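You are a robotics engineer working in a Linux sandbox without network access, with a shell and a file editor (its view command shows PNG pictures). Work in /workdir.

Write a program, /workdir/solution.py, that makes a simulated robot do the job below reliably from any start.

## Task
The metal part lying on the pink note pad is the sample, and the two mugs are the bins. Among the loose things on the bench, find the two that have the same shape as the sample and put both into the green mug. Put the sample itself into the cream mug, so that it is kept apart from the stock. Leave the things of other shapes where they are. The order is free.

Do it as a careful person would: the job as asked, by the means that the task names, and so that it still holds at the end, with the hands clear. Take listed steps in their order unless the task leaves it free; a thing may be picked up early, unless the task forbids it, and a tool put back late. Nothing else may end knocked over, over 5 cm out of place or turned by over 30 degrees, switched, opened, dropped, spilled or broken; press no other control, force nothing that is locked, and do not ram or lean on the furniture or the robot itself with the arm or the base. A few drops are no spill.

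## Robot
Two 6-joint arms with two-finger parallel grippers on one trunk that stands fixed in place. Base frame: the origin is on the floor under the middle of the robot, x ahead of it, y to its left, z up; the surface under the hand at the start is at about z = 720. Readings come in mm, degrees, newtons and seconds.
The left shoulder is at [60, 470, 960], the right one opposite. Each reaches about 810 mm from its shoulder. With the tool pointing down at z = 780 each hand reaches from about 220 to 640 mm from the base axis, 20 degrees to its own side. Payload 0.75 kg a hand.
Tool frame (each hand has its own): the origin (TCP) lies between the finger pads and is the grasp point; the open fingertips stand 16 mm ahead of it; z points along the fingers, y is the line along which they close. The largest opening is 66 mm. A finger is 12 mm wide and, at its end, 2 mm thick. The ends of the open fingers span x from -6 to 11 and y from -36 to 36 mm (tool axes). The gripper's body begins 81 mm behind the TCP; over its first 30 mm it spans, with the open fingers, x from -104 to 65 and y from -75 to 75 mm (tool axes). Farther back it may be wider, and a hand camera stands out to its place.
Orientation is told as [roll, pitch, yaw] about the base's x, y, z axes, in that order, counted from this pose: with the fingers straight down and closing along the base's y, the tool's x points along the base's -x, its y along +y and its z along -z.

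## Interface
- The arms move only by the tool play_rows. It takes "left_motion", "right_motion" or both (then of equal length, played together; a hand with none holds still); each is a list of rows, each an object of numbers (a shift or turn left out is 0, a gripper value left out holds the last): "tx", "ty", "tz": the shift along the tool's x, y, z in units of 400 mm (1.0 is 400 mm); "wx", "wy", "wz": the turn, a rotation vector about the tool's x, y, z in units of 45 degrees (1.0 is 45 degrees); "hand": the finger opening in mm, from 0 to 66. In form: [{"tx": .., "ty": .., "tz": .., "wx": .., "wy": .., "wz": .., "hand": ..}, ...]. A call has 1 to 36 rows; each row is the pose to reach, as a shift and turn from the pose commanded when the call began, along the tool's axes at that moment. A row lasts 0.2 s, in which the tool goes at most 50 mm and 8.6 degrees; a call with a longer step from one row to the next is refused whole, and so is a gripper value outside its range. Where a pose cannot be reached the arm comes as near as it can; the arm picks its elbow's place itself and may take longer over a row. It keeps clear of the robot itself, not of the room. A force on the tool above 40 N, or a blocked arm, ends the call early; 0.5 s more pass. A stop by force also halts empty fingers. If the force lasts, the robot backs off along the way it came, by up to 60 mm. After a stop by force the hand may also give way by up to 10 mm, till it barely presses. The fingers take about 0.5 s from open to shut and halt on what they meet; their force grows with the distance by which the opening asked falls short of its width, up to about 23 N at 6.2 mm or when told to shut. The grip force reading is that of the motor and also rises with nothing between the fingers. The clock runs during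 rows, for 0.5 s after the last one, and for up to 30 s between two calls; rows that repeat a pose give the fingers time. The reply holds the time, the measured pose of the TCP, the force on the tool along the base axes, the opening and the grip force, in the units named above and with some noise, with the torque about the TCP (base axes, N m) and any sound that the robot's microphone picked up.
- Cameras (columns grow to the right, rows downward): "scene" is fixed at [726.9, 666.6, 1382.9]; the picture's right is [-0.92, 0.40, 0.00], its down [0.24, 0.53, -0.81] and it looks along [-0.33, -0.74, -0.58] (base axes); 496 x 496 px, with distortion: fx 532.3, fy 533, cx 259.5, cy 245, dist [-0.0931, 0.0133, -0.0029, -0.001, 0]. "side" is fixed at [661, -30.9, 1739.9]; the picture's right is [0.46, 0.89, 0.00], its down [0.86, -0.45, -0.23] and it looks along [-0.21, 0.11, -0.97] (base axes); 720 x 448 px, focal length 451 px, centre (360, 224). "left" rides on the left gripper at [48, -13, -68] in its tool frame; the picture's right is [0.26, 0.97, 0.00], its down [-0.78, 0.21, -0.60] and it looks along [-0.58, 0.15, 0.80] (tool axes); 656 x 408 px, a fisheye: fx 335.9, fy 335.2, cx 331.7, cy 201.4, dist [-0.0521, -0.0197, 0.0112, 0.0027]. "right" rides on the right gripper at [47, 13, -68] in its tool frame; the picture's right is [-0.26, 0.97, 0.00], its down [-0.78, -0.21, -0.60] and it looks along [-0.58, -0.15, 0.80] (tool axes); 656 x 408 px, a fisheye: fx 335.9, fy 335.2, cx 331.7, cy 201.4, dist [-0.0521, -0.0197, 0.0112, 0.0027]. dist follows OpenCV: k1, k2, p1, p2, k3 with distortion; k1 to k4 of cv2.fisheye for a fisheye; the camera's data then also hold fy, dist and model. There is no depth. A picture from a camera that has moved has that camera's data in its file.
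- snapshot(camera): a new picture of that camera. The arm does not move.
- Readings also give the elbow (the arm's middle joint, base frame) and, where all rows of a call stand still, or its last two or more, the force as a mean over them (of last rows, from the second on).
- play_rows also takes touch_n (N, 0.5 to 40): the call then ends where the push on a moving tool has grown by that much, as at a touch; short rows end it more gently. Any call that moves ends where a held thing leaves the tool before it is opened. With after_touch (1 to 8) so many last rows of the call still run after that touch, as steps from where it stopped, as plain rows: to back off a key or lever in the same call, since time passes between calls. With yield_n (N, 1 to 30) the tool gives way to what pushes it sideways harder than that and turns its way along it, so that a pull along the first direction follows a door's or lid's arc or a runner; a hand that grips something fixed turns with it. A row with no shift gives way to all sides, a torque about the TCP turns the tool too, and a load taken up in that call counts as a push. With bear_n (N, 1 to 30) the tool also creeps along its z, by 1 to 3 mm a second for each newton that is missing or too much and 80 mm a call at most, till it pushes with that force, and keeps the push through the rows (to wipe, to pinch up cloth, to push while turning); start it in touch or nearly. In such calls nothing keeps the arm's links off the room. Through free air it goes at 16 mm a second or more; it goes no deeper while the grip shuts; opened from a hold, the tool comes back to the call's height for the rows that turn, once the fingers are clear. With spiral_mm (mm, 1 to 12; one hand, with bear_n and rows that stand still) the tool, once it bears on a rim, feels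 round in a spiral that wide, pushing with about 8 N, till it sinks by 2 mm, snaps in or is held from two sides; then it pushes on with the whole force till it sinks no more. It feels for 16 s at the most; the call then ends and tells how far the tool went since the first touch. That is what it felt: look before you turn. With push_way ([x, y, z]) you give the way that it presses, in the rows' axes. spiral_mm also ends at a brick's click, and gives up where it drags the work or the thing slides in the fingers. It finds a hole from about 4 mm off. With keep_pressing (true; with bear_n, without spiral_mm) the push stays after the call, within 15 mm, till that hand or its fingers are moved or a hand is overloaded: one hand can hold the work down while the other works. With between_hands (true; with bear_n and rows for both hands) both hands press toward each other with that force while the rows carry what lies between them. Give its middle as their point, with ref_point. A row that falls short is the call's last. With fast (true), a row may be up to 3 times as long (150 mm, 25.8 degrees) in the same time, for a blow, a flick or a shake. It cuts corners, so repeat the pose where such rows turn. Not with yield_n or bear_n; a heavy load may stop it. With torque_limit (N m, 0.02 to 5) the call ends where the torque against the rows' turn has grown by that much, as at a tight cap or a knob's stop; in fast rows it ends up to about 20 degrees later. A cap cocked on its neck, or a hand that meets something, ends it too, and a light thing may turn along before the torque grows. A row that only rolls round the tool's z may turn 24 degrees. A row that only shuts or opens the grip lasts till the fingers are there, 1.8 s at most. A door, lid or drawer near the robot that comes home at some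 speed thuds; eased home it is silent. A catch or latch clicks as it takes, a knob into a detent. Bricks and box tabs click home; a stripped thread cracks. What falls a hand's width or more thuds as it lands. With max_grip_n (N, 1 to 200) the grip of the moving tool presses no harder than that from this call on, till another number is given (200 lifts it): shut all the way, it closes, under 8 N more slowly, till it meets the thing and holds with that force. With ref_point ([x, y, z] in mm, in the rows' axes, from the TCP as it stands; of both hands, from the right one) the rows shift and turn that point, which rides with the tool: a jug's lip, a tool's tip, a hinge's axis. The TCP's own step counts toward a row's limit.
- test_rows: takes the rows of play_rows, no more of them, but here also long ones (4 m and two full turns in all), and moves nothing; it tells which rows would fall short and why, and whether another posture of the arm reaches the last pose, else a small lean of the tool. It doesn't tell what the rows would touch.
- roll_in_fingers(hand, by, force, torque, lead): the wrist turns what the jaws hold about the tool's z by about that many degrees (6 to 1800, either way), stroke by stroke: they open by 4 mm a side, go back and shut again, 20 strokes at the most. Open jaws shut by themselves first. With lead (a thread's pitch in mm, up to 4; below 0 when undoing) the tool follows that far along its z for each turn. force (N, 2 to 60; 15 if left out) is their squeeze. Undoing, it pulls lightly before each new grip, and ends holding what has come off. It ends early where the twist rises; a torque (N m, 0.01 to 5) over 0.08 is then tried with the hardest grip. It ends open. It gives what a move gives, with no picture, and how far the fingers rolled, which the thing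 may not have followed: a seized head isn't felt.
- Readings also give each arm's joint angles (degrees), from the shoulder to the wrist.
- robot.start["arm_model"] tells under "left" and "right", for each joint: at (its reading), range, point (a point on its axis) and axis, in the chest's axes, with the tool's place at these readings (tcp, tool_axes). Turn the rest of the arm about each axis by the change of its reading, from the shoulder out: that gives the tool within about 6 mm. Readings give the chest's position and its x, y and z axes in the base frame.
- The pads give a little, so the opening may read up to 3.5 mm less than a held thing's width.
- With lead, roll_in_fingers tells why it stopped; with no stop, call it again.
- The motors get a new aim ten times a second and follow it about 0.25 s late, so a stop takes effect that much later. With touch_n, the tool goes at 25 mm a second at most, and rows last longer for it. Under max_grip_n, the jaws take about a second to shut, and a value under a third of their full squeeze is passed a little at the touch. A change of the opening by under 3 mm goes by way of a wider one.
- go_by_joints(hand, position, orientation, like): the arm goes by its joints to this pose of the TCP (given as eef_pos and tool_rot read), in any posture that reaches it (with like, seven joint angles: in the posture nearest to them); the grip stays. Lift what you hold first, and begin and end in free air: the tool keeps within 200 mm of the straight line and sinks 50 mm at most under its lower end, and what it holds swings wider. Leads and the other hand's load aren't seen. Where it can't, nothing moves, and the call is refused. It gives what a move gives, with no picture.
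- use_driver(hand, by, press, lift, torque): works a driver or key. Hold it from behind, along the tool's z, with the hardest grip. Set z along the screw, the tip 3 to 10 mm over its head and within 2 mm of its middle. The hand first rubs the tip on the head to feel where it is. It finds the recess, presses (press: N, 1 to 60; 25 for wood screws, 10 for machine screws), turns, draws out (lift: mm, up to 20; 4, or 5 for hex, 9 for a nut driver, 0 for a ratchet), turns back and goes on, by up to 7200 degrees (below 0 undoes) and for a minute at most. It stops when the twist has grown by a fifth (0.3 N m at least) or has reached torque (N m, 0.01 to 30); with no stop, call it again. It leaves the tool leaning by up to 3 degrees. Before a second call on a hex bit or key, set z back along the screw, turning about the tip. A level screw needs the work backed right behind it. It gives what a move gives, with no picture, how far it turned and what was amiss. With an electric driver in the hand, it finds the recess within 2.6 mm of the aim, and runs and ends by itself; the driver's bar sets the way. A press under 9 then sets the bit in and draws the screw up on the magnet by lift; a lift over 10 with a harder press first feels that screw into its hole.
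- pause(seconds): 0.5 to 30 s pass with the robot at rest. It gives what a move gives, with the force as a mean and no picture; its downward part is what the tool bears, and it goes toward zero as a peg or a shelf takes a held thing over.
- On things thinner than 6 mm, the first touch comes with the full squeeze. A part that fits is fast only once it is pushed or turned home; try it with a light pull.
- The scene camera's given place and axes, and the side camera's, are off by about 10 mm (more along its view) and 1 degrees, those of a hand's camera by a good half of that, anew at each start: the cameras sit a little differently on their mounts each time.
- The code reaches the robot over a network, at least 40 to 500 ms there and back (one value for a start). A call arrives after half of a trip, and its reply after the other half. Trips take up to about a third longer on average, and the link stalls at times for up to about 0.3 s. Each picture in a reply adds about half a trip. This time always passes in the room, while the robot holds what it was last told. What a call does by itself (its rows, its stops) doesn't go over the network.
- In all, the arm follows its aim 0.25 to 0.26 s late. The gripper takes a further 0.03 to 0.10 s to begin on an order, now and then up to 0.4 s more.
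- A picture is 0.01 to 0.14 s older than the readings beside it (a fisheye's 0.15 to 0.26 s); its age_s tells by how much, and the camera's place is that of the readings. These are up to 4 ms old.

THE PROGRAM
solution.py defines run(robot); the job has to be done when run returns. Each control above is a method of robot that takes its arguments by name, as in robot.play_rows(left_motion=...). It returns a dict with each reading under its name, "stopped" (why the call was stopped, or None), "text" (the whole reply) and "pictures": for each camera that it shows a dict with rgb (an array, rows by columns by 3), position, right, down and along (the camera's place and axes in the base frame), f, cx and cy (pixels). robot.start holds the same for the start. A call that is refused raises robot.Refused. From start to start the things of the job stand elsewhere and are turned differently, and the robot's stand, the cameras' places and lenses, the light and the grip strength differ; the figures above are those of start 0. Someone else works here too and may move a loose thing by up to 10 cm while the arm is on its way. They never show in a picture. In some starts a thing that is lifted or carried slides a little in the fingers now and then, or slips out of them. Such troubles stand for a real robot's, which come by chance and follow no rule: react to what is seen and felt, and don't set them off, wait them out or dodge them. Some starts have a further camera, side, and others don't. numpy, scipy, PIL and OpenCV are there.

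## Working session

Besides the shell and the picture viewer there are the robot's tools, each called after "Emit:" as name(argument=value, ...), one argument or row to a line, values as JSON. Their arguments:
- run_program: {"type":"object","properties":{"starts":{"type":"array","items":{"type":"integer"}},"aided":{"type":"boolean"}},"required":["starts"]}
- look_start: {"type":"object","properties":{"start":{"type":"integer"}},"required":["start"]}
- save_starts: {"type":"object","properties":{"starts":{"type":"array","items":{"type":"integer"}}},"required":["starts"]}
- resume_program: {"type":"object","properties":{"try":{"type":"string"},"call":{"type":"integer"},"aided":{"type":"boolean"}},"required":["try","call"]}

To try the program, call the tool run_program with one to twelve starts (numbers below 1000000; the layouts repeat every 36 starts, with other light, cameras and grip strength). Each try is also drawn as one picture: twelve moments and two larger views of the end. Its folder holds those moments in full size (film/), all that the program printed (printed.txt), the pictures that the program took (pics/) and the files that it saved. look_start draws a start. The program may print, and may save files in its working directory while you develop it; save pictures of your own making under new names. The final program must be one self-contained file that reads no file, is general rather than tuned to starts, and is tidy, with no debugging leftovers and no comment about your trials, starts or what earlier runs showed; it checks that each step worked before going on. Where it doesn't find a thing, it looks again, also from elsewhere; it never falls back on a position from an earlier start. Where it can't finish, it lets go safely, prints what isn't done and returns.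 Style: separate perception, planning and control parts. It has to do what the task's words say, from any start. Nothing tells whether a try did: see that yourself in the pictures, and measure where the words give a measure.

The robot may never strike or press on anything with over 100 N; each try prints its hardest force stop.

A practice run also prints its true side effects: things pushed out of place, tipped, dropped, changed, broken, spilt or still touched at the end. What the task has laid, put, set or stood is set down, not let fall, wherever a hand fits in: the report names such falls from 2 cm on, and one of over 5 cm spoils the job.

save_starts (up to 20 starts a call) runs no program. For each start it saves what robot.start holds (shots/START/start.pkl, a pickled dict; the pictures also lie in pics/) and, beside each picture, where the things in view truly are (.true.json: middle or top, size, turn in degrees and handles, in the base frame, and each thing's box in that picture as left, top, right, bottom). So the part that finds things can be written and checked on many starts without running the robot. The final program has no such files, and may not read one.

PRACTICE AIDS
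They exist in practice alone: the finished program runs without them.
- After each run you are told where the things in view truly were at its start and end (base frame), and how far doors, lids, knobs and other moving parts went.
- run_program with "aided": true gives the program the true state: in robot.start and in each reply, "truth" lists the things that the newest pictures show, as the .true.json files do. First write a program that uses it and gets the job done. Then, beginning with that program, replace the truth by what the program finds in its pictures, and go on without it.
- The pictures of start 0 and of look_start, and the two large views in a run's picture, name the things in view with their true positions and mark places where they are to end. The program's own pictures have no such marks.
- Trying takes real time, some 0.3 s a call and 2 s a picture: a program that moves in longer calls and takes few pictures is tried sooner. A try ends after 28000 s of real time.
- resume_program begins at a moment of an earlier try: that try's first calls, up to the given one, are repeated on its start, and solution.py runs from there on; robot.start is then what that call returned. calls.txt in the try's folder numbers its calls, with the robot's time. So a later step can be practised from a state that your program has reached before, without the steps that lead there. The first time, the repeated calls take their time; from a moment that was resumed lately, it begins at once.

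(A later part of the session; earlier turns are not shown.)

Emit:
run_program(
  starts=[1125,1126,1127,1128,1129,1130,1131,1132,1133],
)

```text
start 1125: the program ran to its end; ended at 361 s after 261 calls; force stops 0; side effects: none; picture: runs/054_start1125/film.png
truly, at the start (base frame, mm): teaspoon middle [399.0, 265.0, 727.0], turned -22.0 degrees; mug middle [455.0, 119.0, 767.0], turned -95.0 degrees; teaspoon middle [227.0, 57.0, 727.0], turned 53.0 degrees; teaspoon middle [395.0, -170.0, 736.0], turned -90.0 degrees; mug middle [602.0, -40.0, 767.0], turned -122.0 degrees; usb stick middle [245.0, -120.0, 724.0], turned -90.0 degrees; pencil middle [260.0, 150.0, 724.0], turned -5.0 degrees; room key middle [315.0, 70.0, 721.0], turned -90.0 degrees; sticky notes middle [395.0, -170.0, 725.0], turned -90.0 degrees; marker pen middle [300.0, 340.0, 729.0], turned -10.0 degrees; coiled ivory cable small plug middle [618.0, 154.0, 732.0], turned -163.0 degrees; front left coiled white cable wide plug middle [606.0, 239.0, 735.0], turned 36.0 degrees
truly, at the end (base frame, mm): teaspoon middle [459.0, 122.0, 788.0], turned 106.0 degrees; mug middle [455.0, 119.0, 767.0], turned -95.0 degrees; teaspoon middle [465.0, 118.0, 791.0], turned 131.0 degrees; teaspoon middle [621.0, -6.0, 790.0], turned -121.0 degrees; mug middle [602.0, -40.0, 767.0], turned -122.0 degrees; marker pen middle [300.0, 340.0, 729.0], turned -10.0 degrees
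truly, parts that move: right lamp switch turns from -7 (shut) to 7 (open) degrees: 7 at the start, 7 to 7 on the way, 7 at the end; left lamp switch turns from -7 (shut) to 7 (open) degrees: -7 at the start, -7 to -7 on the way, -7 at the end; fan speed dial turns from 0 (shut) to 240 (open) degrees: 0 at the start, 0 to 0 on the way, 0 at the end
Setback: the first matching spoon is no longer under the hand.
Done: the sample into the cream mug.
Done: the first matching spoon into the green mug.
Done: the second matching spoon into the green mug.

start 1126: the program ran to its end; ended at 352 s after 231 calls; force stops 0; side effects: none; picture: runs/054_start1126/film.png
truly, at the start (base frame, mm): teaspoon middle [386.0, 231.0, 727.0], turned 19.0 degrees; mug middle [567.0, 275.0, 767.0], turned 160.0 degrees; teaspoon middle [305.0, -12.0, 727.0], turned -49.0 degrees; teaspoon middle [495.0, -170.0, 736.0], turned -90.0 degrees; mug middle [606.0, -48.0, 767.0], turned 23.0 degrees; usb stick middle [345.0, -120.0, 724.0], turned -90.0 degrees; sticky notes middle [495.0, -170.0, 725.0], turned -90.0 degrees; room key middle [415.0, 70.0, 721.0], turned -90.0 degrees; pencil middle [360.0, 150.0, 724.0], turned -5.0 degrees; right bench drawer middle [444.0, -199.0, 593.0], slid to 0.0 (shut 0.0, open 360.0); marker pen middle [400.0, 340.0, 729.0], turned -10.0 degrees
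truly, at the end (base frame, mm): teaspoon middle [598.0, 253.0, 790.0], turned 145.0 degrees; mug middle [567.0, 275.0, 767.0], turned 160.0 degrees; teaspoon middle [596.0, 272.0, 783.0], turned 177.0 degrees; teaspoon middle [602.0, -38.0, 791.0], turned -133.0 degrees; mug middle [606.0, -48.0, 767.0], turned 23.0 degrees; marker pen middle [400.0, 340.0, 729.0], turned -10.0 degrees
truly, parts that move: right bench drawer slides from 0 (shut) to 360 (open) mm: 0 at the start, 0 to 0 on the way, 0 at the end; left bench drawer slides from 0 (shut) to 360 (open) mm: 0 at the start, 0 to 0 on the way, 0 at the end
Setback: the left arm stopped: stopped (left hand): the held thing left the tool; the commanded pose is now the measured one.
Done: the sample into the cream mug.
Done: the first matching spoon into the green mug.
Done: the second matching spoon into the green mug.

start 1127: the program ran to its end; ended at 327 s after 208 calls; force stops 0; side effects: none; picture: runs/054_start1127/film.png
truly, at the start (base frame, mm): teaspoon middle [306.0, 217.0, 727.0], turned -15.0 degrees; mug middle [492.0, 165.0, 767.0], turned -24.0 degrees; teaspoon middle [273.0, -34.0, 727.0], turned 111.0 degrees; teaspoon middle [445.0, -220.0, 736.0], turned -90.0 degrees; mug middle [539.0, -101.0, 767.0], turned -74.0 degrees; pencil middle [310.0, 100.0, 724.0], turned -5.0 degrees; room key middle [365.0, 20.0, 721.0], turned -90.0 degrees; usb stick middle [295.0, -170.0, 724.0], turned -90.0 degrees; marker pen middle [350.0, 290.0, 729.0], turned -10.0 degrees; sticky notes middle [445.0, -220.0, 725.0], turned -90.0 degrees
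truly, at the end (base frame, mm): teaspoon middle [494.0, 175.0, 789.0], turned -164.0 degrees; mug middle [492.0, 165.0, 767.0], turned -24.0 degrees; teaspoon middle [499.0, 172.0, 791.0], turned -178.0 degrees; teaspoon middle [545.0, -64.0, 792.0], turned -113.0 degrees; mug middle [539.0, -101.0, 767.0], turned -74.0 degrees; marker pen middle [350.0, 290.0, 729.0], turned -10.0 degrees
truly, parts that move: left bench drawer slides from 0 (shut) to 360 (open) mm: 0 at the start, 0 to 0 on the way, 0 at the end; right bench drawer slides from 0 (shut) to 360 (open) mm: 0 at the start, 0 to 0 on the way, 0 at the end
Done: the sample into the cream mug.
Done: the first matching spoon into the green mug.
Done: the second matching spoon into the green mug.

start 1128: the program ran to its end; ended at 331 s after 205 calls; force stops 0; side effects: none; picture: runs/054_start1128/film.png
truly, at the start (base frame, mm): teaspoon middle [266.0, 79.0, 727.0], turned -150.0 degrees; mug middle [492.0, 62.0, 767.0], turned 37.0 degrees; teaspoon middle [347.0, -165.0, 727.0], turned -167.0 degrees; teaspoon middle [445.0, -320.0, 736.0], turned -90.0 degrees; mug middle [519.0, -101.0, 767.0], turned -42.0 degrees; pencil middle [310.0, 0.0, 724.0], turned -5.0 degrees; marker pen middle [350.0, 190.0, 729.0], turned -10.0 degrees; room key middle [365.0, -80.0, 721.0], turned -90.0 degrees; usb stick middle [295.0, -270.0, 724.0], turned -90.0 degrees; sticky notes middle [445.0, -320.0, 725.0], turned -90.0 degrees; front left coiled white cable wide plug middle [656.0, 89.0, 735.0], turned 36.0 degrees; coiled ivory cable small plug middle [668.0, 4.0, 732.0], turned -163.0 degrees; front left coiled white cable middle [676.0, 88.0, 727.0]; front left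 coiled white cable small plug middle [680.0, 111.0, 734.0], turned 56.0 degrees; coiled ivory cable middle [687.0, 26.0, 727.0]; coiled ivory cable wide plug middle [708.0, 21.0, 735.0], turned -150.0 degrees
truly, at the end (base frame, mm): teaspoon middle [501.0, 49.0, 792.0], turned -175.0 degrees; mug middle [492.0, 62.0, 767.0], turned 37.0 degrees; teaspoon middle [492.0, 56.0, 787.0], turned -155.0 degrees; teaspoon middle [514.0, -69.0, 791.0], turned -112.0 degrees; mug middle [519.0, -101.0, 767.0], turned -42.0 degrees; sticky notes middle [453.0, -319.0, 725.0], turned -92.0 degrees; usb stick middle [295.0, -270.0, 724.0], turned -90.0 degrees; marker pen middle [350.0, 190.0, 729.0], turned -10.0 degrees
truly, parts that move: left bench drawer slides from 0 (shut) to 360 (open) mm: 0 at the start, 0 to 0 on the way, 0 at the end; right bench drawer slides from 0 (shut) to 360 (open) mm: 0 at the start, 0 to 0 on the way, 0 at the end
Done: the sample into the cream mug.
Done: the first matching spoon into the green mug.
Done: the second matching spoon into the green mug.

start 1129: the program ran to its end; ended at 404 s after 232 calls; force stops 0; side effects: none; picture: runs/054_start1129/film.png
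truly, at the start (base frame, mm): teaspoon middle [274.0, 243.0, 727.0], turned 36.0 degrees; mug middle [533.0, 295.0, 767.0], turned 24.0 degrees; teaspoon middle [297.0, -56.0, 727.0], turned -3.0 degrees; teaspoon middle [445.0, -170.0, 736.0], turned -90.0 degrees; mug middle [637.0, -105.0, 767.0], turned 50.0 degrees; usb stick middle [295.0, -120.0, 724.0], turned -90.0 degrees; pencil middle [310.0, 150.0, 724.0], turned -5.0 degrees; sticky notes middle [445.0, -170.0, 725.0], turned -90.0 degrees; room key middle [365.0, 70.0, 721.0], turned -90.0 degrees; marker pen middle [350.0, 340.0, 729.0], turned -10.0 degrees; front left coiled white cable wide plug middle [656.0, 239.0, 735.0], turned 36.0 degrees; coiled ivory cable small plug middle [668.0, 154.0, 732.0], turned -163.0 degrees; front left coiled white cable middle [676.0, 238.0, 727.0]; front left coiled white cable small plug middle [680.0, 261.0, 734.0], turned 56.0 degrees; coiled ivory cable middle [687.0, 176.0, 727.0]; coiled ivory cable wide plug middle [708.0, 171.0, 735.0], turned -150.0 degrees
truly, at the end (base frame, mm): teaspoon middle [521.0, 269.0, 789.0], turned 108.0 degrees; mug middle [533.0, 295.0, 767.0], turned 25.0 degrees; teaspoon middle [534.0, 273.0, 792.0], turned 150.0 degrees; teaspoon middle [639.0, -103.0, 790.0], turned -142.0 degrees; mug middle [637.0, -105.0, 767.0], turned 50.0 degrees; marker pen middle [350.0, 340.0, 729.0], turned -10.0 degrees
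truly, parts that move: left bench drawer slides from 0 (shut) to 360 (open) mm: 0 at the start, 0 to 0 on the way, 0 at the end; right bench drawer slides from 0 (shut) to 360 (open) mm: 0 at the start, 0 to 0 on the way, 0 at the end; right lamp switch turns from -7 (shut) to 7 (open) degrees: 7 at the start, 7 to 7 on the way, 7 at the end; left lamp switch turns from -7 (shut) to 7 (open) degrees: -7 at the start, -7 to -7 on the way, -7 at the end
Done: the sample into the cream mug.
Done: the first matching spoon into the green mug.
Done: the second matching spoon into the green mug.

start 1130: the program ran to its end; ended at 335 s after 216 calls; force stops 0; side effects: none; picture: runs/054_start1130/film.png
truly, at the start (base frame, mm): teaspoon middle [333.0, 209.0, 727.0], turned -96.0 degrees; mug middle [629.0, 220.0, 767.0], turned 172.0 degrees; teaspoon middle [471.0, -36.0, 727.0], turned -14.0 degrees; teaspoon middle [545.0, -220.0, 736.0], turned -90.0 degrees; mug middle [624.0, 22.0, 767.0], turned -18.0 degrees; usb stick middle [395.0, -170.0, 724.0], turned -90.0 degrees; pencil middle [410.0, 100.0, 724.0], turned -5.0 degrees; room key middle [465.0, 20.0, 721.0], turned -90.0 degrees; marker pen middle [450.0, 290.0, 729.0], turned -10.0 degrees
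truly, at the end (base frame, mm): teaspoon middle [667.0, 215.0, 790.0], turned 170.0 degrees; mug middle [629.0, 220.0, 767.0], turned 172.0 degrees; teaspoon middle [668.0, 204.0, 792.0], turned 158.0 degrees; teaspoon middle [628.0, 35.0, 791.0], turned -165.0 degrees; mug middle [624.0, 22.0, 767.0], turned -18.0 degrees; marker pen middle [450.0, 290.0, 729.0], turned -10.0 degrees
truly, parts that move: left bench drawer slides from 0 (shut) to 360 (open) mm: 0 at the start, 0 to 0 on the way, 0 at the end; right bench drawer slides from 0 (shut) to 360 (open) mm: 0 at the start, 0 to 0 on the way, 0 at the end
Done: the sample into the cream mug.
Done: the first matching spoon into the green mug.
Done: the second matching spoon into the green mug.

start 1131: the program ran to its end; ended at 384 s after 234 calls; force stops 0; side effects: none; picture: runs/054_start1131/film.png
truly, at the start (base frame, mm): teaspoon middle [470.0, 193.0, 727.0], turned -170.0 degrees; mug middle [508.0, 57.0, 767.0], turned 135.0 degrees; teaspoon middle [356.0, -96.0, 727.0], turned -166.0 degrees; teaspoon middle [445.0, -220.0, 736.0], turned -90.0 degrees; mug middle [661.0, -106.0, 767.0], turned 70.0 degrees; sticky notes middle [445.0, -220.0, 725.0], turned -90.0 degrees; usb stick middle [295.0, -170.0, 724.0], turned -90.0 degrees; pencil middle [310.0, 100.0, 724.0], turned -5.0 degrees; room key middle [365.0, 20.0, 721.0], turned -90.0 degrees; marker pen middle [350.0, 290.0, 729.0], turned -10.0 degrees
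truly, at the end (base frame, mm): teaspoon middle [540.0, 34.0, 791.0], turned 145.0 degrees; mug middle [508.0, 57.0, 767.0], turned 135.0 degrees; teaspoon middle [539.0, 49.0, 789.0], turned 172.0 degrees; teaspoon middle [667.0, -105.0, 791.0], turned -131.0 degrees; mug middle [661.0, -106.0, 767.0], turned 70.0 degrees; marker pen middle [350.0, 290.0, 729.0], turned -10.0 degrees; sticky notes middle [447.0, -221.0, 725.0], turned -91.0 degrees
truly, parts that move: left bench drawer slides from 0 (shut) to 360 (open) mm: 0 at the start, 0 to 0 on the way, 0 at the end; right bench drawer slides from 0 (shut) to 360 (open) mm: 0 at the start, 0 to 0 on the way, 0 at the end; right lamp switch turns from -7 (shut) to 7 (open) degrees: 7 at the start, 7 to 7 on the way, 7 at the end; left lamp switch turns from -7 (shut) to 7 (open) degrees: -7 at the start, -7 to -7 on the way, -7 at the end; fan speed dial turns from 0 (shut) to 240 (open) degrees: 0 at the start, 0 to 0 on the way, 0 at the end
Setback: the right arm stopped: stopped (right hand): the held thing left the tool; the commanded pose is now the measured one.
Done: the sample into the cream mug.
Done: the first matching spoon into the green mug.
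Done: the second matching spoon into the green mug.

start 1132: the program ran to its end; ended at 306 s after 202 calls; force stops 0; side effects: none; picture: runs/054_start1132/film.png
truly, at the start (base frame, mm): teaspoon middle [490.0, 203.0, 727.0], turned -94.0 degrees; mug middle [533.0, 23.0, 767.0], turned -73.0 degrees; teaspoon middle [280.0, -17.0, 727.0], turned -112.0 degrees; teaspoon middle [445.0, -220.0, 736.0], turned -90.0 degrees; mug middle [611.0, -141.0, 767.0], turned -137.0 degrees; pencil middle [310.0, 100.0, 724.0], turned -5.0 degrees; room key middle [365.0, 20.0, 721.0], turned -90.0 degrees; marker pen middle [350.0, 290.0, 729.0], turned -10.0 degrees; usb stick middle [295.0, -170.0, 724.0], turned -90.0 degrees; sticky notes middle [445.0, -220.0, 725.0], turned -90.0 degrees; front left coiled white cable wide plug middle [656.0, 189.0, 735.0], turned 36.0 degrees; coiled ivory cable small plug middle [668.0, 104.0, 732.0], turned -163.0 degrees; front left coiled white cable middle [676.0, 188.0, 727.0]; front left coiled white cable small plug middle [680.0, 211.0, 734.0], turned 56.0 degrees
truly, at the end (base frame, mm): teaspoon middle [544.0, 30.0, 790.0], turned 152.0 degrees; mug middle [533.0, 23.0, 767.0], turned -73.0 degrees; teaspoon middle [549.0, 34.0, 791.0], turned 160.0 degrees; teaspoon middle [638.0, -111.0, 792.0], turned -135.0 degrees; mug middle [611.0, -141.0, 767.0], turned -137.0 degrees; marker pen middle [350.0, 290.0, 729.0], turned -10.0 degrees
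truly, parts that move: left bench drawer slides from 0 (shut) to 360 (open) mm: 0 at the start, 0 to 0 on the way, 0 at the end; right bench drawer slides from 0 (shut) to 360 (open) mm: 0 at the start, 0 to 0 on the way, 0 at the end; right lamp switch turns from -7 (shut) to 7 (open) degrees: 7 at the start, 7 to 7 on the way, 7 at the end
Done: the sample into the cream mug.
Done: the first matching spoon into the green mug.
Done: the second matching spoon into the green mug.

start 1133: the program ran to its end; ended at 357 s after 232 calls; force stops 0; side effects: none; picture: runs/054_start1133/film.png
truly, at the start (base frame, mm): teaspoon middle [323.0, 164.0, 727.0], turned 164.0 degrees; mug middle [489.0, 137.0, 767.0], turned -86.0 degrees; teaspoon middle [316.0, -97.0, 727.0], turned -75.0 degrees; teaspoon middle [395.0, -220.0, 736.0], turned -90.0 degrees; mug middle [592.0, -85.0, 767.0], turned 158.0 degrees; usb stick middle [245.0, -170.0, 724.0], turned -90.0 degrees; pencil middle [260.0, 100.0, 724.0], turned -5.0 degrees; sticky notes middle [395.0, -220.0, 725.0], turned -90.0 degrees; room key middle [315.0, 20.0, 721.0], turned -90.0 degrees; marker pen middle [300.0, 290.0, 729.0], turned -10.0 degrees; front left coiled white cable wide plug middle [606.0, 189.0, 735.0], turned 36.0 degrees; coiled ivory cable small plug middle [618.0, 104.0, 732.0], turned -163.0 degrees; front left coiled white cable middle [626.0, 188.0, 727.0]; front left coiled white cable small plug middle [630.0, 211.0, 734.0], turned 56.0 degrees; coiled ivory cable middle [637.0, 126.0, 727.0]
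truly, at the end (base frame, mm): teaspoon middle [511.0, 158.0, 792.0], turned -169.0 degrees; mug middle [489.0, 137.0, 767.0], turned -86.0 degrees; teaspoon middle [507.0, 151.0, 790.0], turned 176.0 degrees; teaspoon middle [617.0, -71.0, 791.0], turned -113.0 degrees; mug middle [592.0, -85.0, 767.0], turned 158.0 degrees; marker pen middle [300.0, 290.0, 729.0], turned -10.0 degrees; sticky notes middle [401.0, -218.0, 725.0], turned -92.0 degrees
truly, parts that move: right lamp switch turns from -7 (shut) to 7 (open) degrees: 7 at the start, 7 to 7 on the way, 7 at the end; left lamp switch turns from -7 (shut) to 7 (open) degrees: -7 at the start, -7 to -7 on the way, -7 at the end; fan speed dial turns from 0 (shut) to 240 (open) degrees: 0 at the start, 0 to 0 on the way, 0 at the end
Setback: the first matching spoon is no longer under the hand.
Done: the sample into the cream mug.
Done: the first matching spoon into the green mug.
Done: the second matching spoon into the green mug.
```

Emit:
run_program(
  starts=[1134,1135,1136,1137,1138,1139,1140,1141,1142],
)

```text
start 1134: the program ran to its end; ended at 406 s after 276 calls; force stops 0; side effects: none; picture: runs/055_start1134/film.png
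truly, at the start (base frame, mm): teaspoon middle [235.0, 186.0, 727.0], turned 47.0 degrees; mug middle [453.0, 224.0, 767.0], turned -71.0 degrees; teaspoon middle [232.0, -46.0, 727.0], turned -52.0 degrees; teaspoon middle [395.0, -220.0, 736.0], turned -90.0 degrees; mug middle [502.0, -80.0, 767.0], turned 71.0 degrees; usb stick middle [245.0, -170.0, 724.0], turned -90.0 degrees; marker pen middle [300.0, 290.0, 729.0], turned -10.0 degrees; sticky notes middle [395.0, -220.0, 725.0], turned -90.0 degrees; pencil middle [260.0, 100.0, 724.0], turned -5.0 degrees; room key middle [315.0, 20.0, 721.0], turned -90.0 degrees; front left coiled white cable wide plug middle [606.0, 189.0, 735.0], turned 36.0 degrees; front left coiled white cable small plug middle [630.0, 211.0, 734.0], turned 56.0 degrees; front left coiled white cable middle [626.0, 188.0, 727.0]; coiled ivory cable small plug middle [618.0, 104.0, 732.0], turned -163.0 degrees; coiled ivory cable middle [637.0, 126.0, 727.0]; back left coiled white cable small plug middle [666.0, 208.0, 737.0], turned 152.0 degrees
truly, at the end (base frame, mm): teaspoon middle [455.0, 221.0, 791.0], turned 114.0 degrees; mug middle [453.0, 224.0, 767.0], turned -71.0 degrees; teaspoon middle [458.0, 244.0, 785.0], turned 159.0 degrees; teaspoon middle [511.0, -81.0, 791.0], turned -144.0 degrees; mug middle [502.0, -80.0, 767.0], turned 71.0 degrees; marker pen middle [300.0, 290.0, 729.0], turned -10.0 degrees; sticky notes middle [395.0, -218.0, 725.0], turned -89.0 degrees
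truly, parts that move: right lamp switch turns from -7 (shut) to 7 (open) degrees: 7 at the start, 7 to 7 on the way, 7 at the end; left lamp switch turns from -7 (shut) to 7 (open) degrees: -7 at the start, -7 to -7 on the way, -7 at the end
Done: the sample into the cream mug.
Done: the first matching spoon into the green mug.
Done: the second matching spoon into the green mug.

start 1135: the program ran to its end; ended at 486 s after 297 calls; force stops 0; side effects: none; picture: runs/055_start1135/film.png
truly, at the start (base frame, mm): teaspoon middle [226.0, 240.0, 727.0], turned 10.0 degrees; mug middle [475.0, 244.0, 767.0], turned -125.0 degrees; teaspoon middle [367.0, -8.0, 727.0], turned 81.0 degrees; teaspoon middle [395.0, -170.0, 736.0], turned -90.0 degrees; mug middle [535.0, -25.0, 767.0], turned 66.0 degrees; usb stick middle [245.0, -120.0, 724.0], turned -90.0 degrees; sticky notes middle [395.0, -170.0, 725.0], turned -90.0 degrees; room key middle [315.0, 70.0, 721.0], turned -90.0 degrees; pencil middle [260.0, 150.0, 724.0], turned -5.0 degrees; marker pen middle [300.0, 340.0, 729.0], turned -10.0 degrees
truly, at the end (base frame, mm): teaspoon middle [499.0, 255.0, 787.0], turned 158.0 degrees; mug middle [475.0, 244.0, 767.0], turned -125.0 degrees; teaspoon middle [499.0, 245.0, 790.0], turned 123.0 degrees; teaspoon middle [537.0, -19.0, 792.0], turned -118.0 degrees; mug middle [535.0, -25.0, 767.0], turned 66.0 degrees; marker pen middle [300.0, 340.0, 729.0], turned -10.0 degrees; right white pillow middle [630.0, -606.0, 794.0]
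truly, parts that move: right lamp switch turns from -7 (shut) to 7 (open) degrees: 7 at the start, 7 to 7 on the way, 7 at the end; left lamp switch turns from -7 (shut) to 7 (open) degrees: -7 at the start, -7 to -7 on the way, -7 at the end
Setback: the right fingers stand 0.0 mm apart, which is no spoon's handle.
While recovering: the right arm stopped: stopped in row 1 (right hand): the held thing left the tool; the commanded pose is now the measured one.
Done: the sample into the cream mug.
Done: the first matching spoon into the green mug.
Done: the second matching spoon into the green mug.

start 1136: the program ran to its end; ended at 546 s after 325 calls; force stops 0; side effects: none; picture: runs/055_start1136/film.png
truly, at the start (base frame, mm): teaspoon middle [367.0, 190.0, 727.0], turned 156.0 degrees; mug middle [548.0, 81.0, 767.0], turned -127.0 degrees; teaspoon middle [268.0, -29.0, 727.0], turned 71.0 degrees; teaspoon middle [445.0, -220.0, 736.0], turned -90.0 degrees; mug middle [607.0, -137.0, 767.0], turned -122.0 degrees; sticky notes middle [445.0, -220.0, 725.0], turned -90.0 degrees; usb stick middle [295.0, -170.0, 724.0], turned -90.0 degrees; pencil middle [310.0, 100.0, 724.0], turned -5.0 degrees; marker pen middle [350.0, 290.0, 729.0], turned -10.0 degrees; room key middle [365.0, 20.0, 721.0], turned -90.0 degrees
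truly, at the end (base frame, mm): teaspoon middle [574.0, 101.0, 788.0], turned -180.0 degrees; mug middle [548.0, 81.0, 767.0], turned -127.0 degrees; teaspoon middle [573.0, 81.0, 790.0], turned 129.0 degrees; teaspoon middle [628.0, -103.0, 791.0], turned -132.0 degrees; mug middle [607.0, -137.0, 767.0], turned -122.0 degrees; marker pen middle [350.0, 290.0, 729.0], turned -10.0 degrees
truly, parts that move: left bench drawer slides from 0 (shut) to 360 (open) mm: 0 at the start, 0 to 0 on the way, 0 at the end; right bench drawer slides from 0 (shut) to 360 (open) mm: 0 at the start, 0 to 0 on the way, 0 at the end; right lamp switch turns from -7 (shut) to 7 (open) degrees: 7 at the start, 7 to 7 on the way, 7 at the end
Setback: the left fingers stand 0.0 mm apart, which is no spoon's handle.
While recovering: the left arm stopped: stopped in row 1 (left hand): the held thing left the tool; the commanded pose is now the measured one.
Setback: the left fingers stand 1.7 mm apart, which is no spoon's handle.
Setback: the first matching spoon is no longer under the hand.
Setback: the left arm stopped: stopped (left hand): the held thing left the tool; the commanded pose is now the measured one.
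Done: the sample into the cream mug.
Done: the first matching spoon into the green mug.
Done: the second matching spoon into the green mug.

start 1137: the program ran to its end; ended at 366 s after 262 calls; force stops 0; side effects: none; picture: runs/055_start1137/film.png
truly, at the start (base frame, mm): teaspoon middle [232.0, 235.0, 727.0], turned 19.0 degrees; mug middle [466.0, 227.0, 767.0], turned 112.0 degrees; teaspoon middle [368.0, -6.0, 727.0], turned -86.0 degrees; teaspoon middle [395.0, -170.0, 736.0], turned -90.0 degrees; mug middle [473.0, -2.0, 767.0], turned 78.0 degrees; sticky notes middle [395.0, -170.0, 725.0], turned -90.0 degrees; usb stick middle [245.0, -120.0, 724.0], turned -90.0 degrees; room key middle [315.0, 70.0, 721.0], turned -90.0 degrees; pencil middle [260.0, 150.0, 724.0], turned -5.0 degrees; marker pen middle [300.0, 340.0, 729.0], turned -10.0 degrees; front left coiled white cable wide plug middle [606.0, 239.0, 735.0], turned 36.0 degrees; coiled ivory cable small plug middle [618.0, 154.0, 732.0], turned -163.0 degrees; front left coiled white cable small plug middle [630.0, 261.0, 734.0], turned 56.0 degrees; front left coiled white cable middle [626.0, 238.0, 727.0]; coiled ivory cable middle [637.0, 176.0, 727.0]; coiled ivory cable wide plug middle [658.0, 171.0, 735.0], turned -150.0 degrees
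truly, at the end (base frame, mm): teaspoon middle [490.0, 211.0, 790.0], turned -177.0 degrees; mug middle [466.0, 227.0, 767.0], turned 112.0 degrees; teaspoon middle [496.0, 213.0, 791.0], turned -168.0 degrees; teaspoon middle [479.0, 0.0, 791.0], turned -120.0 degrees; mug middle [473.0, -2.0, 767.0], turned 78.0 degrees; marker pen middle [300.0, 340.0, 729.0], turned -10.0 degrees; right white pillow middle [630.0, -606.0, 794.0]
truly, parts that move: right lamp switch turns from -7 (shut) to 7 (open) degrees: 7 at the start, 7 to 7 on the way, 7 at the end; left lamp switch turns from -7 (shut) to 7 (open) degrees: -7 at the start, -7 to -7 on the way, -7 at the end
Setback: the right fingers stand 0.0 mm apart, which is no spoon's handle.
While recovering: the right arm stopped: stopped in row 1 (right hand): the held thing left the tool; the commanded pose is now the measured one.
Done: the sample into the cream mug.
Done: the first matching spoon into the green mug.
Done: the second matching spoon into the green mug.

start 1138: the program ran to its end; ended at 484 s after 330 calls; force stops 0; side effects: none; picture: runs/055_start1138/film.png
truly, at the start (base frame, mm): teaspoon middle [235.0, 167.0, 727.0], turned 8.0 degrees; mug middle [485.0, 137.0, 767.0], turned 30.0 degrees; teaspoon middle [255.0, -59.0, 727.0], turned -1.0 degrees; teaspoon middle [395.0, -220.0, 736.0], turned -90.0 degrees; mug middle [589.0, -107.0, 767.0], turned 35.0 degrees; pencil middle [260.0, 100.0, 724.0], turned -5.0 degrees; room key middle [315.0, 20.0, 721.0], turned -90.0 degrees; marker pen middle [300.0, 290.0, 729.0], turned -10.0 degrees; usb stick middle [245.0, -170.0, 724.0], turned -90.0 degrees; sticky notes middle [395.0, -220.0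, 725.0], turned -90.0 degrees; front left coiled white cable wide plug middle [606.0, 189.0, 735.0], turned 36.0 degrees; coiled ivory cable small plug middle [618.0, 104.0, 732.0], turned -163.0 degrees; front left coiled white cable middle [626.0, 188.0, 727.0]; front left coiled white cable small plug middle [630.0, 211.0, 734.0], turned 56.0 degrees; coiled ivory cable middle [637.0, 126.0, 727.0]; coiled ivory cable wide plug middle [658.0, 121.0, 735.0], turned -150.0 degrees
truly, at the end (base frame, mm): teaspoon middle [486.0, 137.0, 789.0], turned -149.0 degrees; mug middle [485.0, 137.0, 767.0], turned 30.0 degrees; teaspoon middle [492.0, 132.0, 792.0], turned -158.0 degrees; teaspoon middle [584.0, -100.0, 790.0], turned -125.0 degrees; mug middle [589.0, -107.0, 767.0], turned 35.0 degrees; marker pen middle [300.0, 290.0, 729.0], turned -10.0 degrees; sticky notes middle [404.0, -217.0, 725.0], turned -92.0 degrees
truly, parts that move: right lamp switch turns from -7 (shut) to 7 (open) degrees: 7 at the start, 7 to 7 on the way, 7 at the end; left lamp switch turns from -7 (shut) to 7 (open) degrees: -7 at the start, -7 to -7 on the way, -7 at the end
Setback: 3 things look like the sample.
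Done: the sample into the cream mug.
Done: the first matching spoon into the green mug.
Done: the second matching spoon into the green mug.

start 1139: the program ran to its end; ended at 302 s after 203 calls; force stops 0; side effects: none; picture: runs/055_start1139/film.png
truly, at the start (base frame, mm): teaspoon middle [292.0, 271.0, 727.0], turned 175.0 degrees; mug middle [453.0, 321.0, 767.0], turned -125.0 degrees; teaspoon middle [342.0, 55.0, 727.0], turned -4.0 degrees; teaspoon middle [395.0, -120.0, 736.0], turned -90.0 degrees; mug middle [483.0, 100.0, 767.0], turned 109.0 degrees; sticky notes middle [395.0, -120.0, 725.0], turned -90.0 degrees; usb stick middle [245.0, -70.0, 724.0], turned -90.0 degrees; room key middle [315.0, 120.0, 721.0], turned -90.0 degrees; pencil middle [260.0, 200.0, 724.0], turned -5.0 degrees; marker pen middle [300.0, 390.0, 729.0], turned -10.0 degrees; front left coiled white cable wide plug middle [606.0, 289.0, 735.0], turned 36.0 degrees; coiled ivory cable small plug middle [618.0, 204.0, 732.0], turned -163.0 degrees; front left coiled white cable small plug middle [630.0, 311.0, 734.0], turned 56.0 degrees; front left coiled white cable middle [626.0, 288.0, 727.0]; coiled ivory cable middle [637.0, 226.0, 727.0]; coiled ivory cable wide plug middle [658.0, 221.0, 735.0], turned -150.0 degrees
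truly, at the end (base frame, mm): teaspoon middle [480.0, 337.0, 789.0], turned 163.0 degrees; mug middle [453.0, 321.0, 767.0], turned -125.0 degrees; teaspoon middle [475.0, 319.0, 791.0], turned 127.0 degrees; teaspoon middle [498.0, 106.0, 793.0], turned -112.0 degrees; mug middle [483.0, 100.0, 767.0], turned 109.0 degrees; marker pen middle [300.0, 390.0, 729.0], turned -10.0 degrees; right white pillow middle [630.0, -556.0, 794.0]
truly, parts that move: right lamp switch turns from -7 (shut) to 7 (open) degrees: 7 at the start, 7 to 7 on the way, 7 at the end
Done: the sample into the cream mug.
Done: the first matching spoon into the green mug.
Done: the second matching spoon into the green mug.

start 1140: the program ran to its end; ended at 338 s after 225 calls; force stops 0; side effects: none; picture: runs/055_start1140/film.png
truly, at the start (base frame, mm): teaspoon middle [285.0, 189.0, 727.0], turned 8.0 degrees; mug middle [512.0, 188.0, 767.0], turned 152.0 degrees; teaspoon middle [247.0, 2.0, 727.0], turned -76.0 degrees; teaspoon middle [445.0, -220.0, 736.0], turned -90.0 degrees; mug middle [603.0, -86.0, 767.0], turned 167.0 degrees; usb stick middle [295.0, -170.0, 724.0], turned -90.0 degrees; sticky notes middle [445.0, -220.0, 725.0], turned -90.0 degrees; room key middle [365.0, 20.0, 721.0], turned -90.0 degrees; pencil middle [310.0, 100.0, 724.0], turned -5.0 degrees; marker pen middle [350.0, 290.0, 729.0], turned -10.0 degrees
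truly, at the end (base frame, mm): teaspoon middle [536.0, 159.0, 791.0], turned 135.0 degrees; mug middle [512.0, 188.0, 767.0], turned 152.0 degrees; teaspoon middle [550.0, 187.0, 791.0], turned -161.0 degrees; teaspoon middle [631.0, -71.0, 791.0], turned -119.0 degrees; mug middle [603.0, -86.0, 767.0], turned 167.0 degrees; marker pen middle [350.0, 290.0, 729.0], turned -10.0 degrees; sticky notes middle [451.0, -220.0, 725.0], turned -92.0 degrees
truly, parts that move: left bench drawer slides from 0 (shut) to 360 (open) mm: 0 at the start, 0 to 0 on the way, 0 at the end; right bench drawer slides from 0 (shut) to 360 (open) mm: 0 at the start, 0 to 0 on the way, 0 at the end; right lamp switch turns from -7 (shut) to 7 (open) degrees: 7 at the start, 7 to 7 on the way, 7 at the end; left lamp switch turns from -7 (shut) to 7 (open) degrees: -7 at the start, -7 to -7 on the way, -7 at the end
Done: the sample into the cream mug.
Done: the first matching spoon into the green mug.
Done: the second matching spoon into the green mug.

start 1141: the program ran to its end; ended at 297 s after 209 calls; force stops 0; side effects: none; picture: runs/055_start1141/film.png
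truly, at the start (base frame, mm): teaspoon middle [328.0, 258.0, 727.0], turned 6.0 degrees; mug middle [499.0, 160.0, 767.0], turned 129.0 degrees; teaspoon middle [303.0, -17.0, 727.0], turned -157.0 degrees; teaspoon middle [395.0, -170.0, 736.0], turned -90.0 degrees; mug middle [551.0, -23.0, 767.0], turned -102.0 degrees; pencil middle [260.0, 150.0, 724.0], turned -5.0 degrees; room key middle [315.0, 70.0, 721.0], turned -90.0 degrees; sticky notes middle [395.0, -170.0, 725.0], turned -90.0 degrees; usb stick middle [245.0, -120.0, 724.0], turned -90.0 degrees; marker pen middle [300.0, 340.0, 729.0], turned -10.0 degrees; coiled ivory cable small plug middle [618.0, 154.0, 732.0], turned -163.0 degrees; front left coiled white cable wide plug middle [606.0, 239.0, 735.0], turned 36.0 degrees; coiled ivory cable middle [637.0, 176.0, 727.0]; front left coiled white cable middle [626.0, 238.0, 727.0]; front left coiled white cable small plug middle [630.0, 261.0, 734.0], turned 56.0 degrees; coiled ivory cable wide plug middle [658.0, 171.0, 735.0], turned -150.0 degrees
truly, at the end (base frame, mm): teaspoon middle [516.0, 124.0, 791.0], turned 115.0 degrees; mug middle [499.0, 160.0, 767.0], turned 129.0 degrees; teaspoon middle [524.0, 152.0, 787.0], turned 177.0 degrees; teaspoon middle [562.0, 19.0, 793.0], turned -101.0 degrees; mug middle [551.0, -23.0, 767.0], turned -102.0 degrees; marker pen middle [300.0, 340.0, 729.0], turned -10.0 degrees; right white pillow middle [630.0, -606.0, 794.0]
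truly, parts that move: right lamp switch turns from -7 (shut) to 7 (open) degrees: 7 at the start, 7 to 7 on the way, 7 at the end; left lamp switch turns from -7 (shut) to 7 (open) degrees: -7 at the start, -7 to -7 on the way, -7 at the end
Done: the sample into the cream mug.
Done: the first matching spoon into the green mug.
Done: the second matching spoon into the green mug.

start 1142: the program ran to its end; ended at 325 s after 230 calls; force stops 0; side effects: none; picture: runs/055_start1142/film.png
truly, at the start (base frame, mm): teaspoon middle [315.0, 226.0, 727.0], turned -33.0 degrees; mug middle [544.0, 211.0, 767.0], turned -107.0 degrees; teaspoon middle [280.0, 42.0, 727.0], turned -165.0 degrees; teaspoon middle [445.0, -170.0, 736.0], turned -90.0 degrees; mug middle [584.0, -33.0, 767.0], turned 74.0 degrees; usb stick middle [295.0, -120.0, 724.0], turned -90.0 degrees; pencil middle [310.0, 150.0, 724.0], turned -5.0 degrees; room key middle [365.0, 70.0, 721.0], turned -90.0 degrees; sticky notes middle [445.0, -170.0, 725.0], turned -90.0 degrees; marker pen middle [350.0, 340.0, 729.0], turned -10.0 degrees
truly, at the end (base frame, mm): teaspoon middle [560.0, 213.0, 790.0], turned 127.0 degrees; mug middle [544.0, 211.0, 767.0], turned -107.0 degrees; teaspoon middle [560.0, 231.0, 785.0], turned 167.0 degrees; teaspoon middle [589.0, -30.0, 791.0], turned -123.0 degrees; mug middle [584.0, -33.0, 767.0], turned 74.0 degrees; marker pen middle [350.0, 340.0, 729.0], turned -10.0 degrees
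truly, parts that move: left bench drawer slides from 0 (shut) to 360 (open) mm: 0 at the start, 0 to 0 on the way, 0 at the end; right bench drawer slides from 0 (shut) to 360 (open) mm: 0 at the start, 0 to 0 on the way, 0 at the end
Done: the sample into the cream mug.
Done: the first matching spoon into the green mug.
Done: the second matching spoon into the green mug.
```

```bash
cd /workdir && md5sum solution.py dev/sol_v6.py && ls runs | tail -5 && wc -l solution.py
```

```text
80057e209c7bddc2202f2e8390767dc8  solution.py
80057e209c7bddc2202f2e8390767dc8  dev/sol_v6.py
055_start1138
055_start1139
055_start1140
055_start1141
055_start1142
2081 solution.py
```

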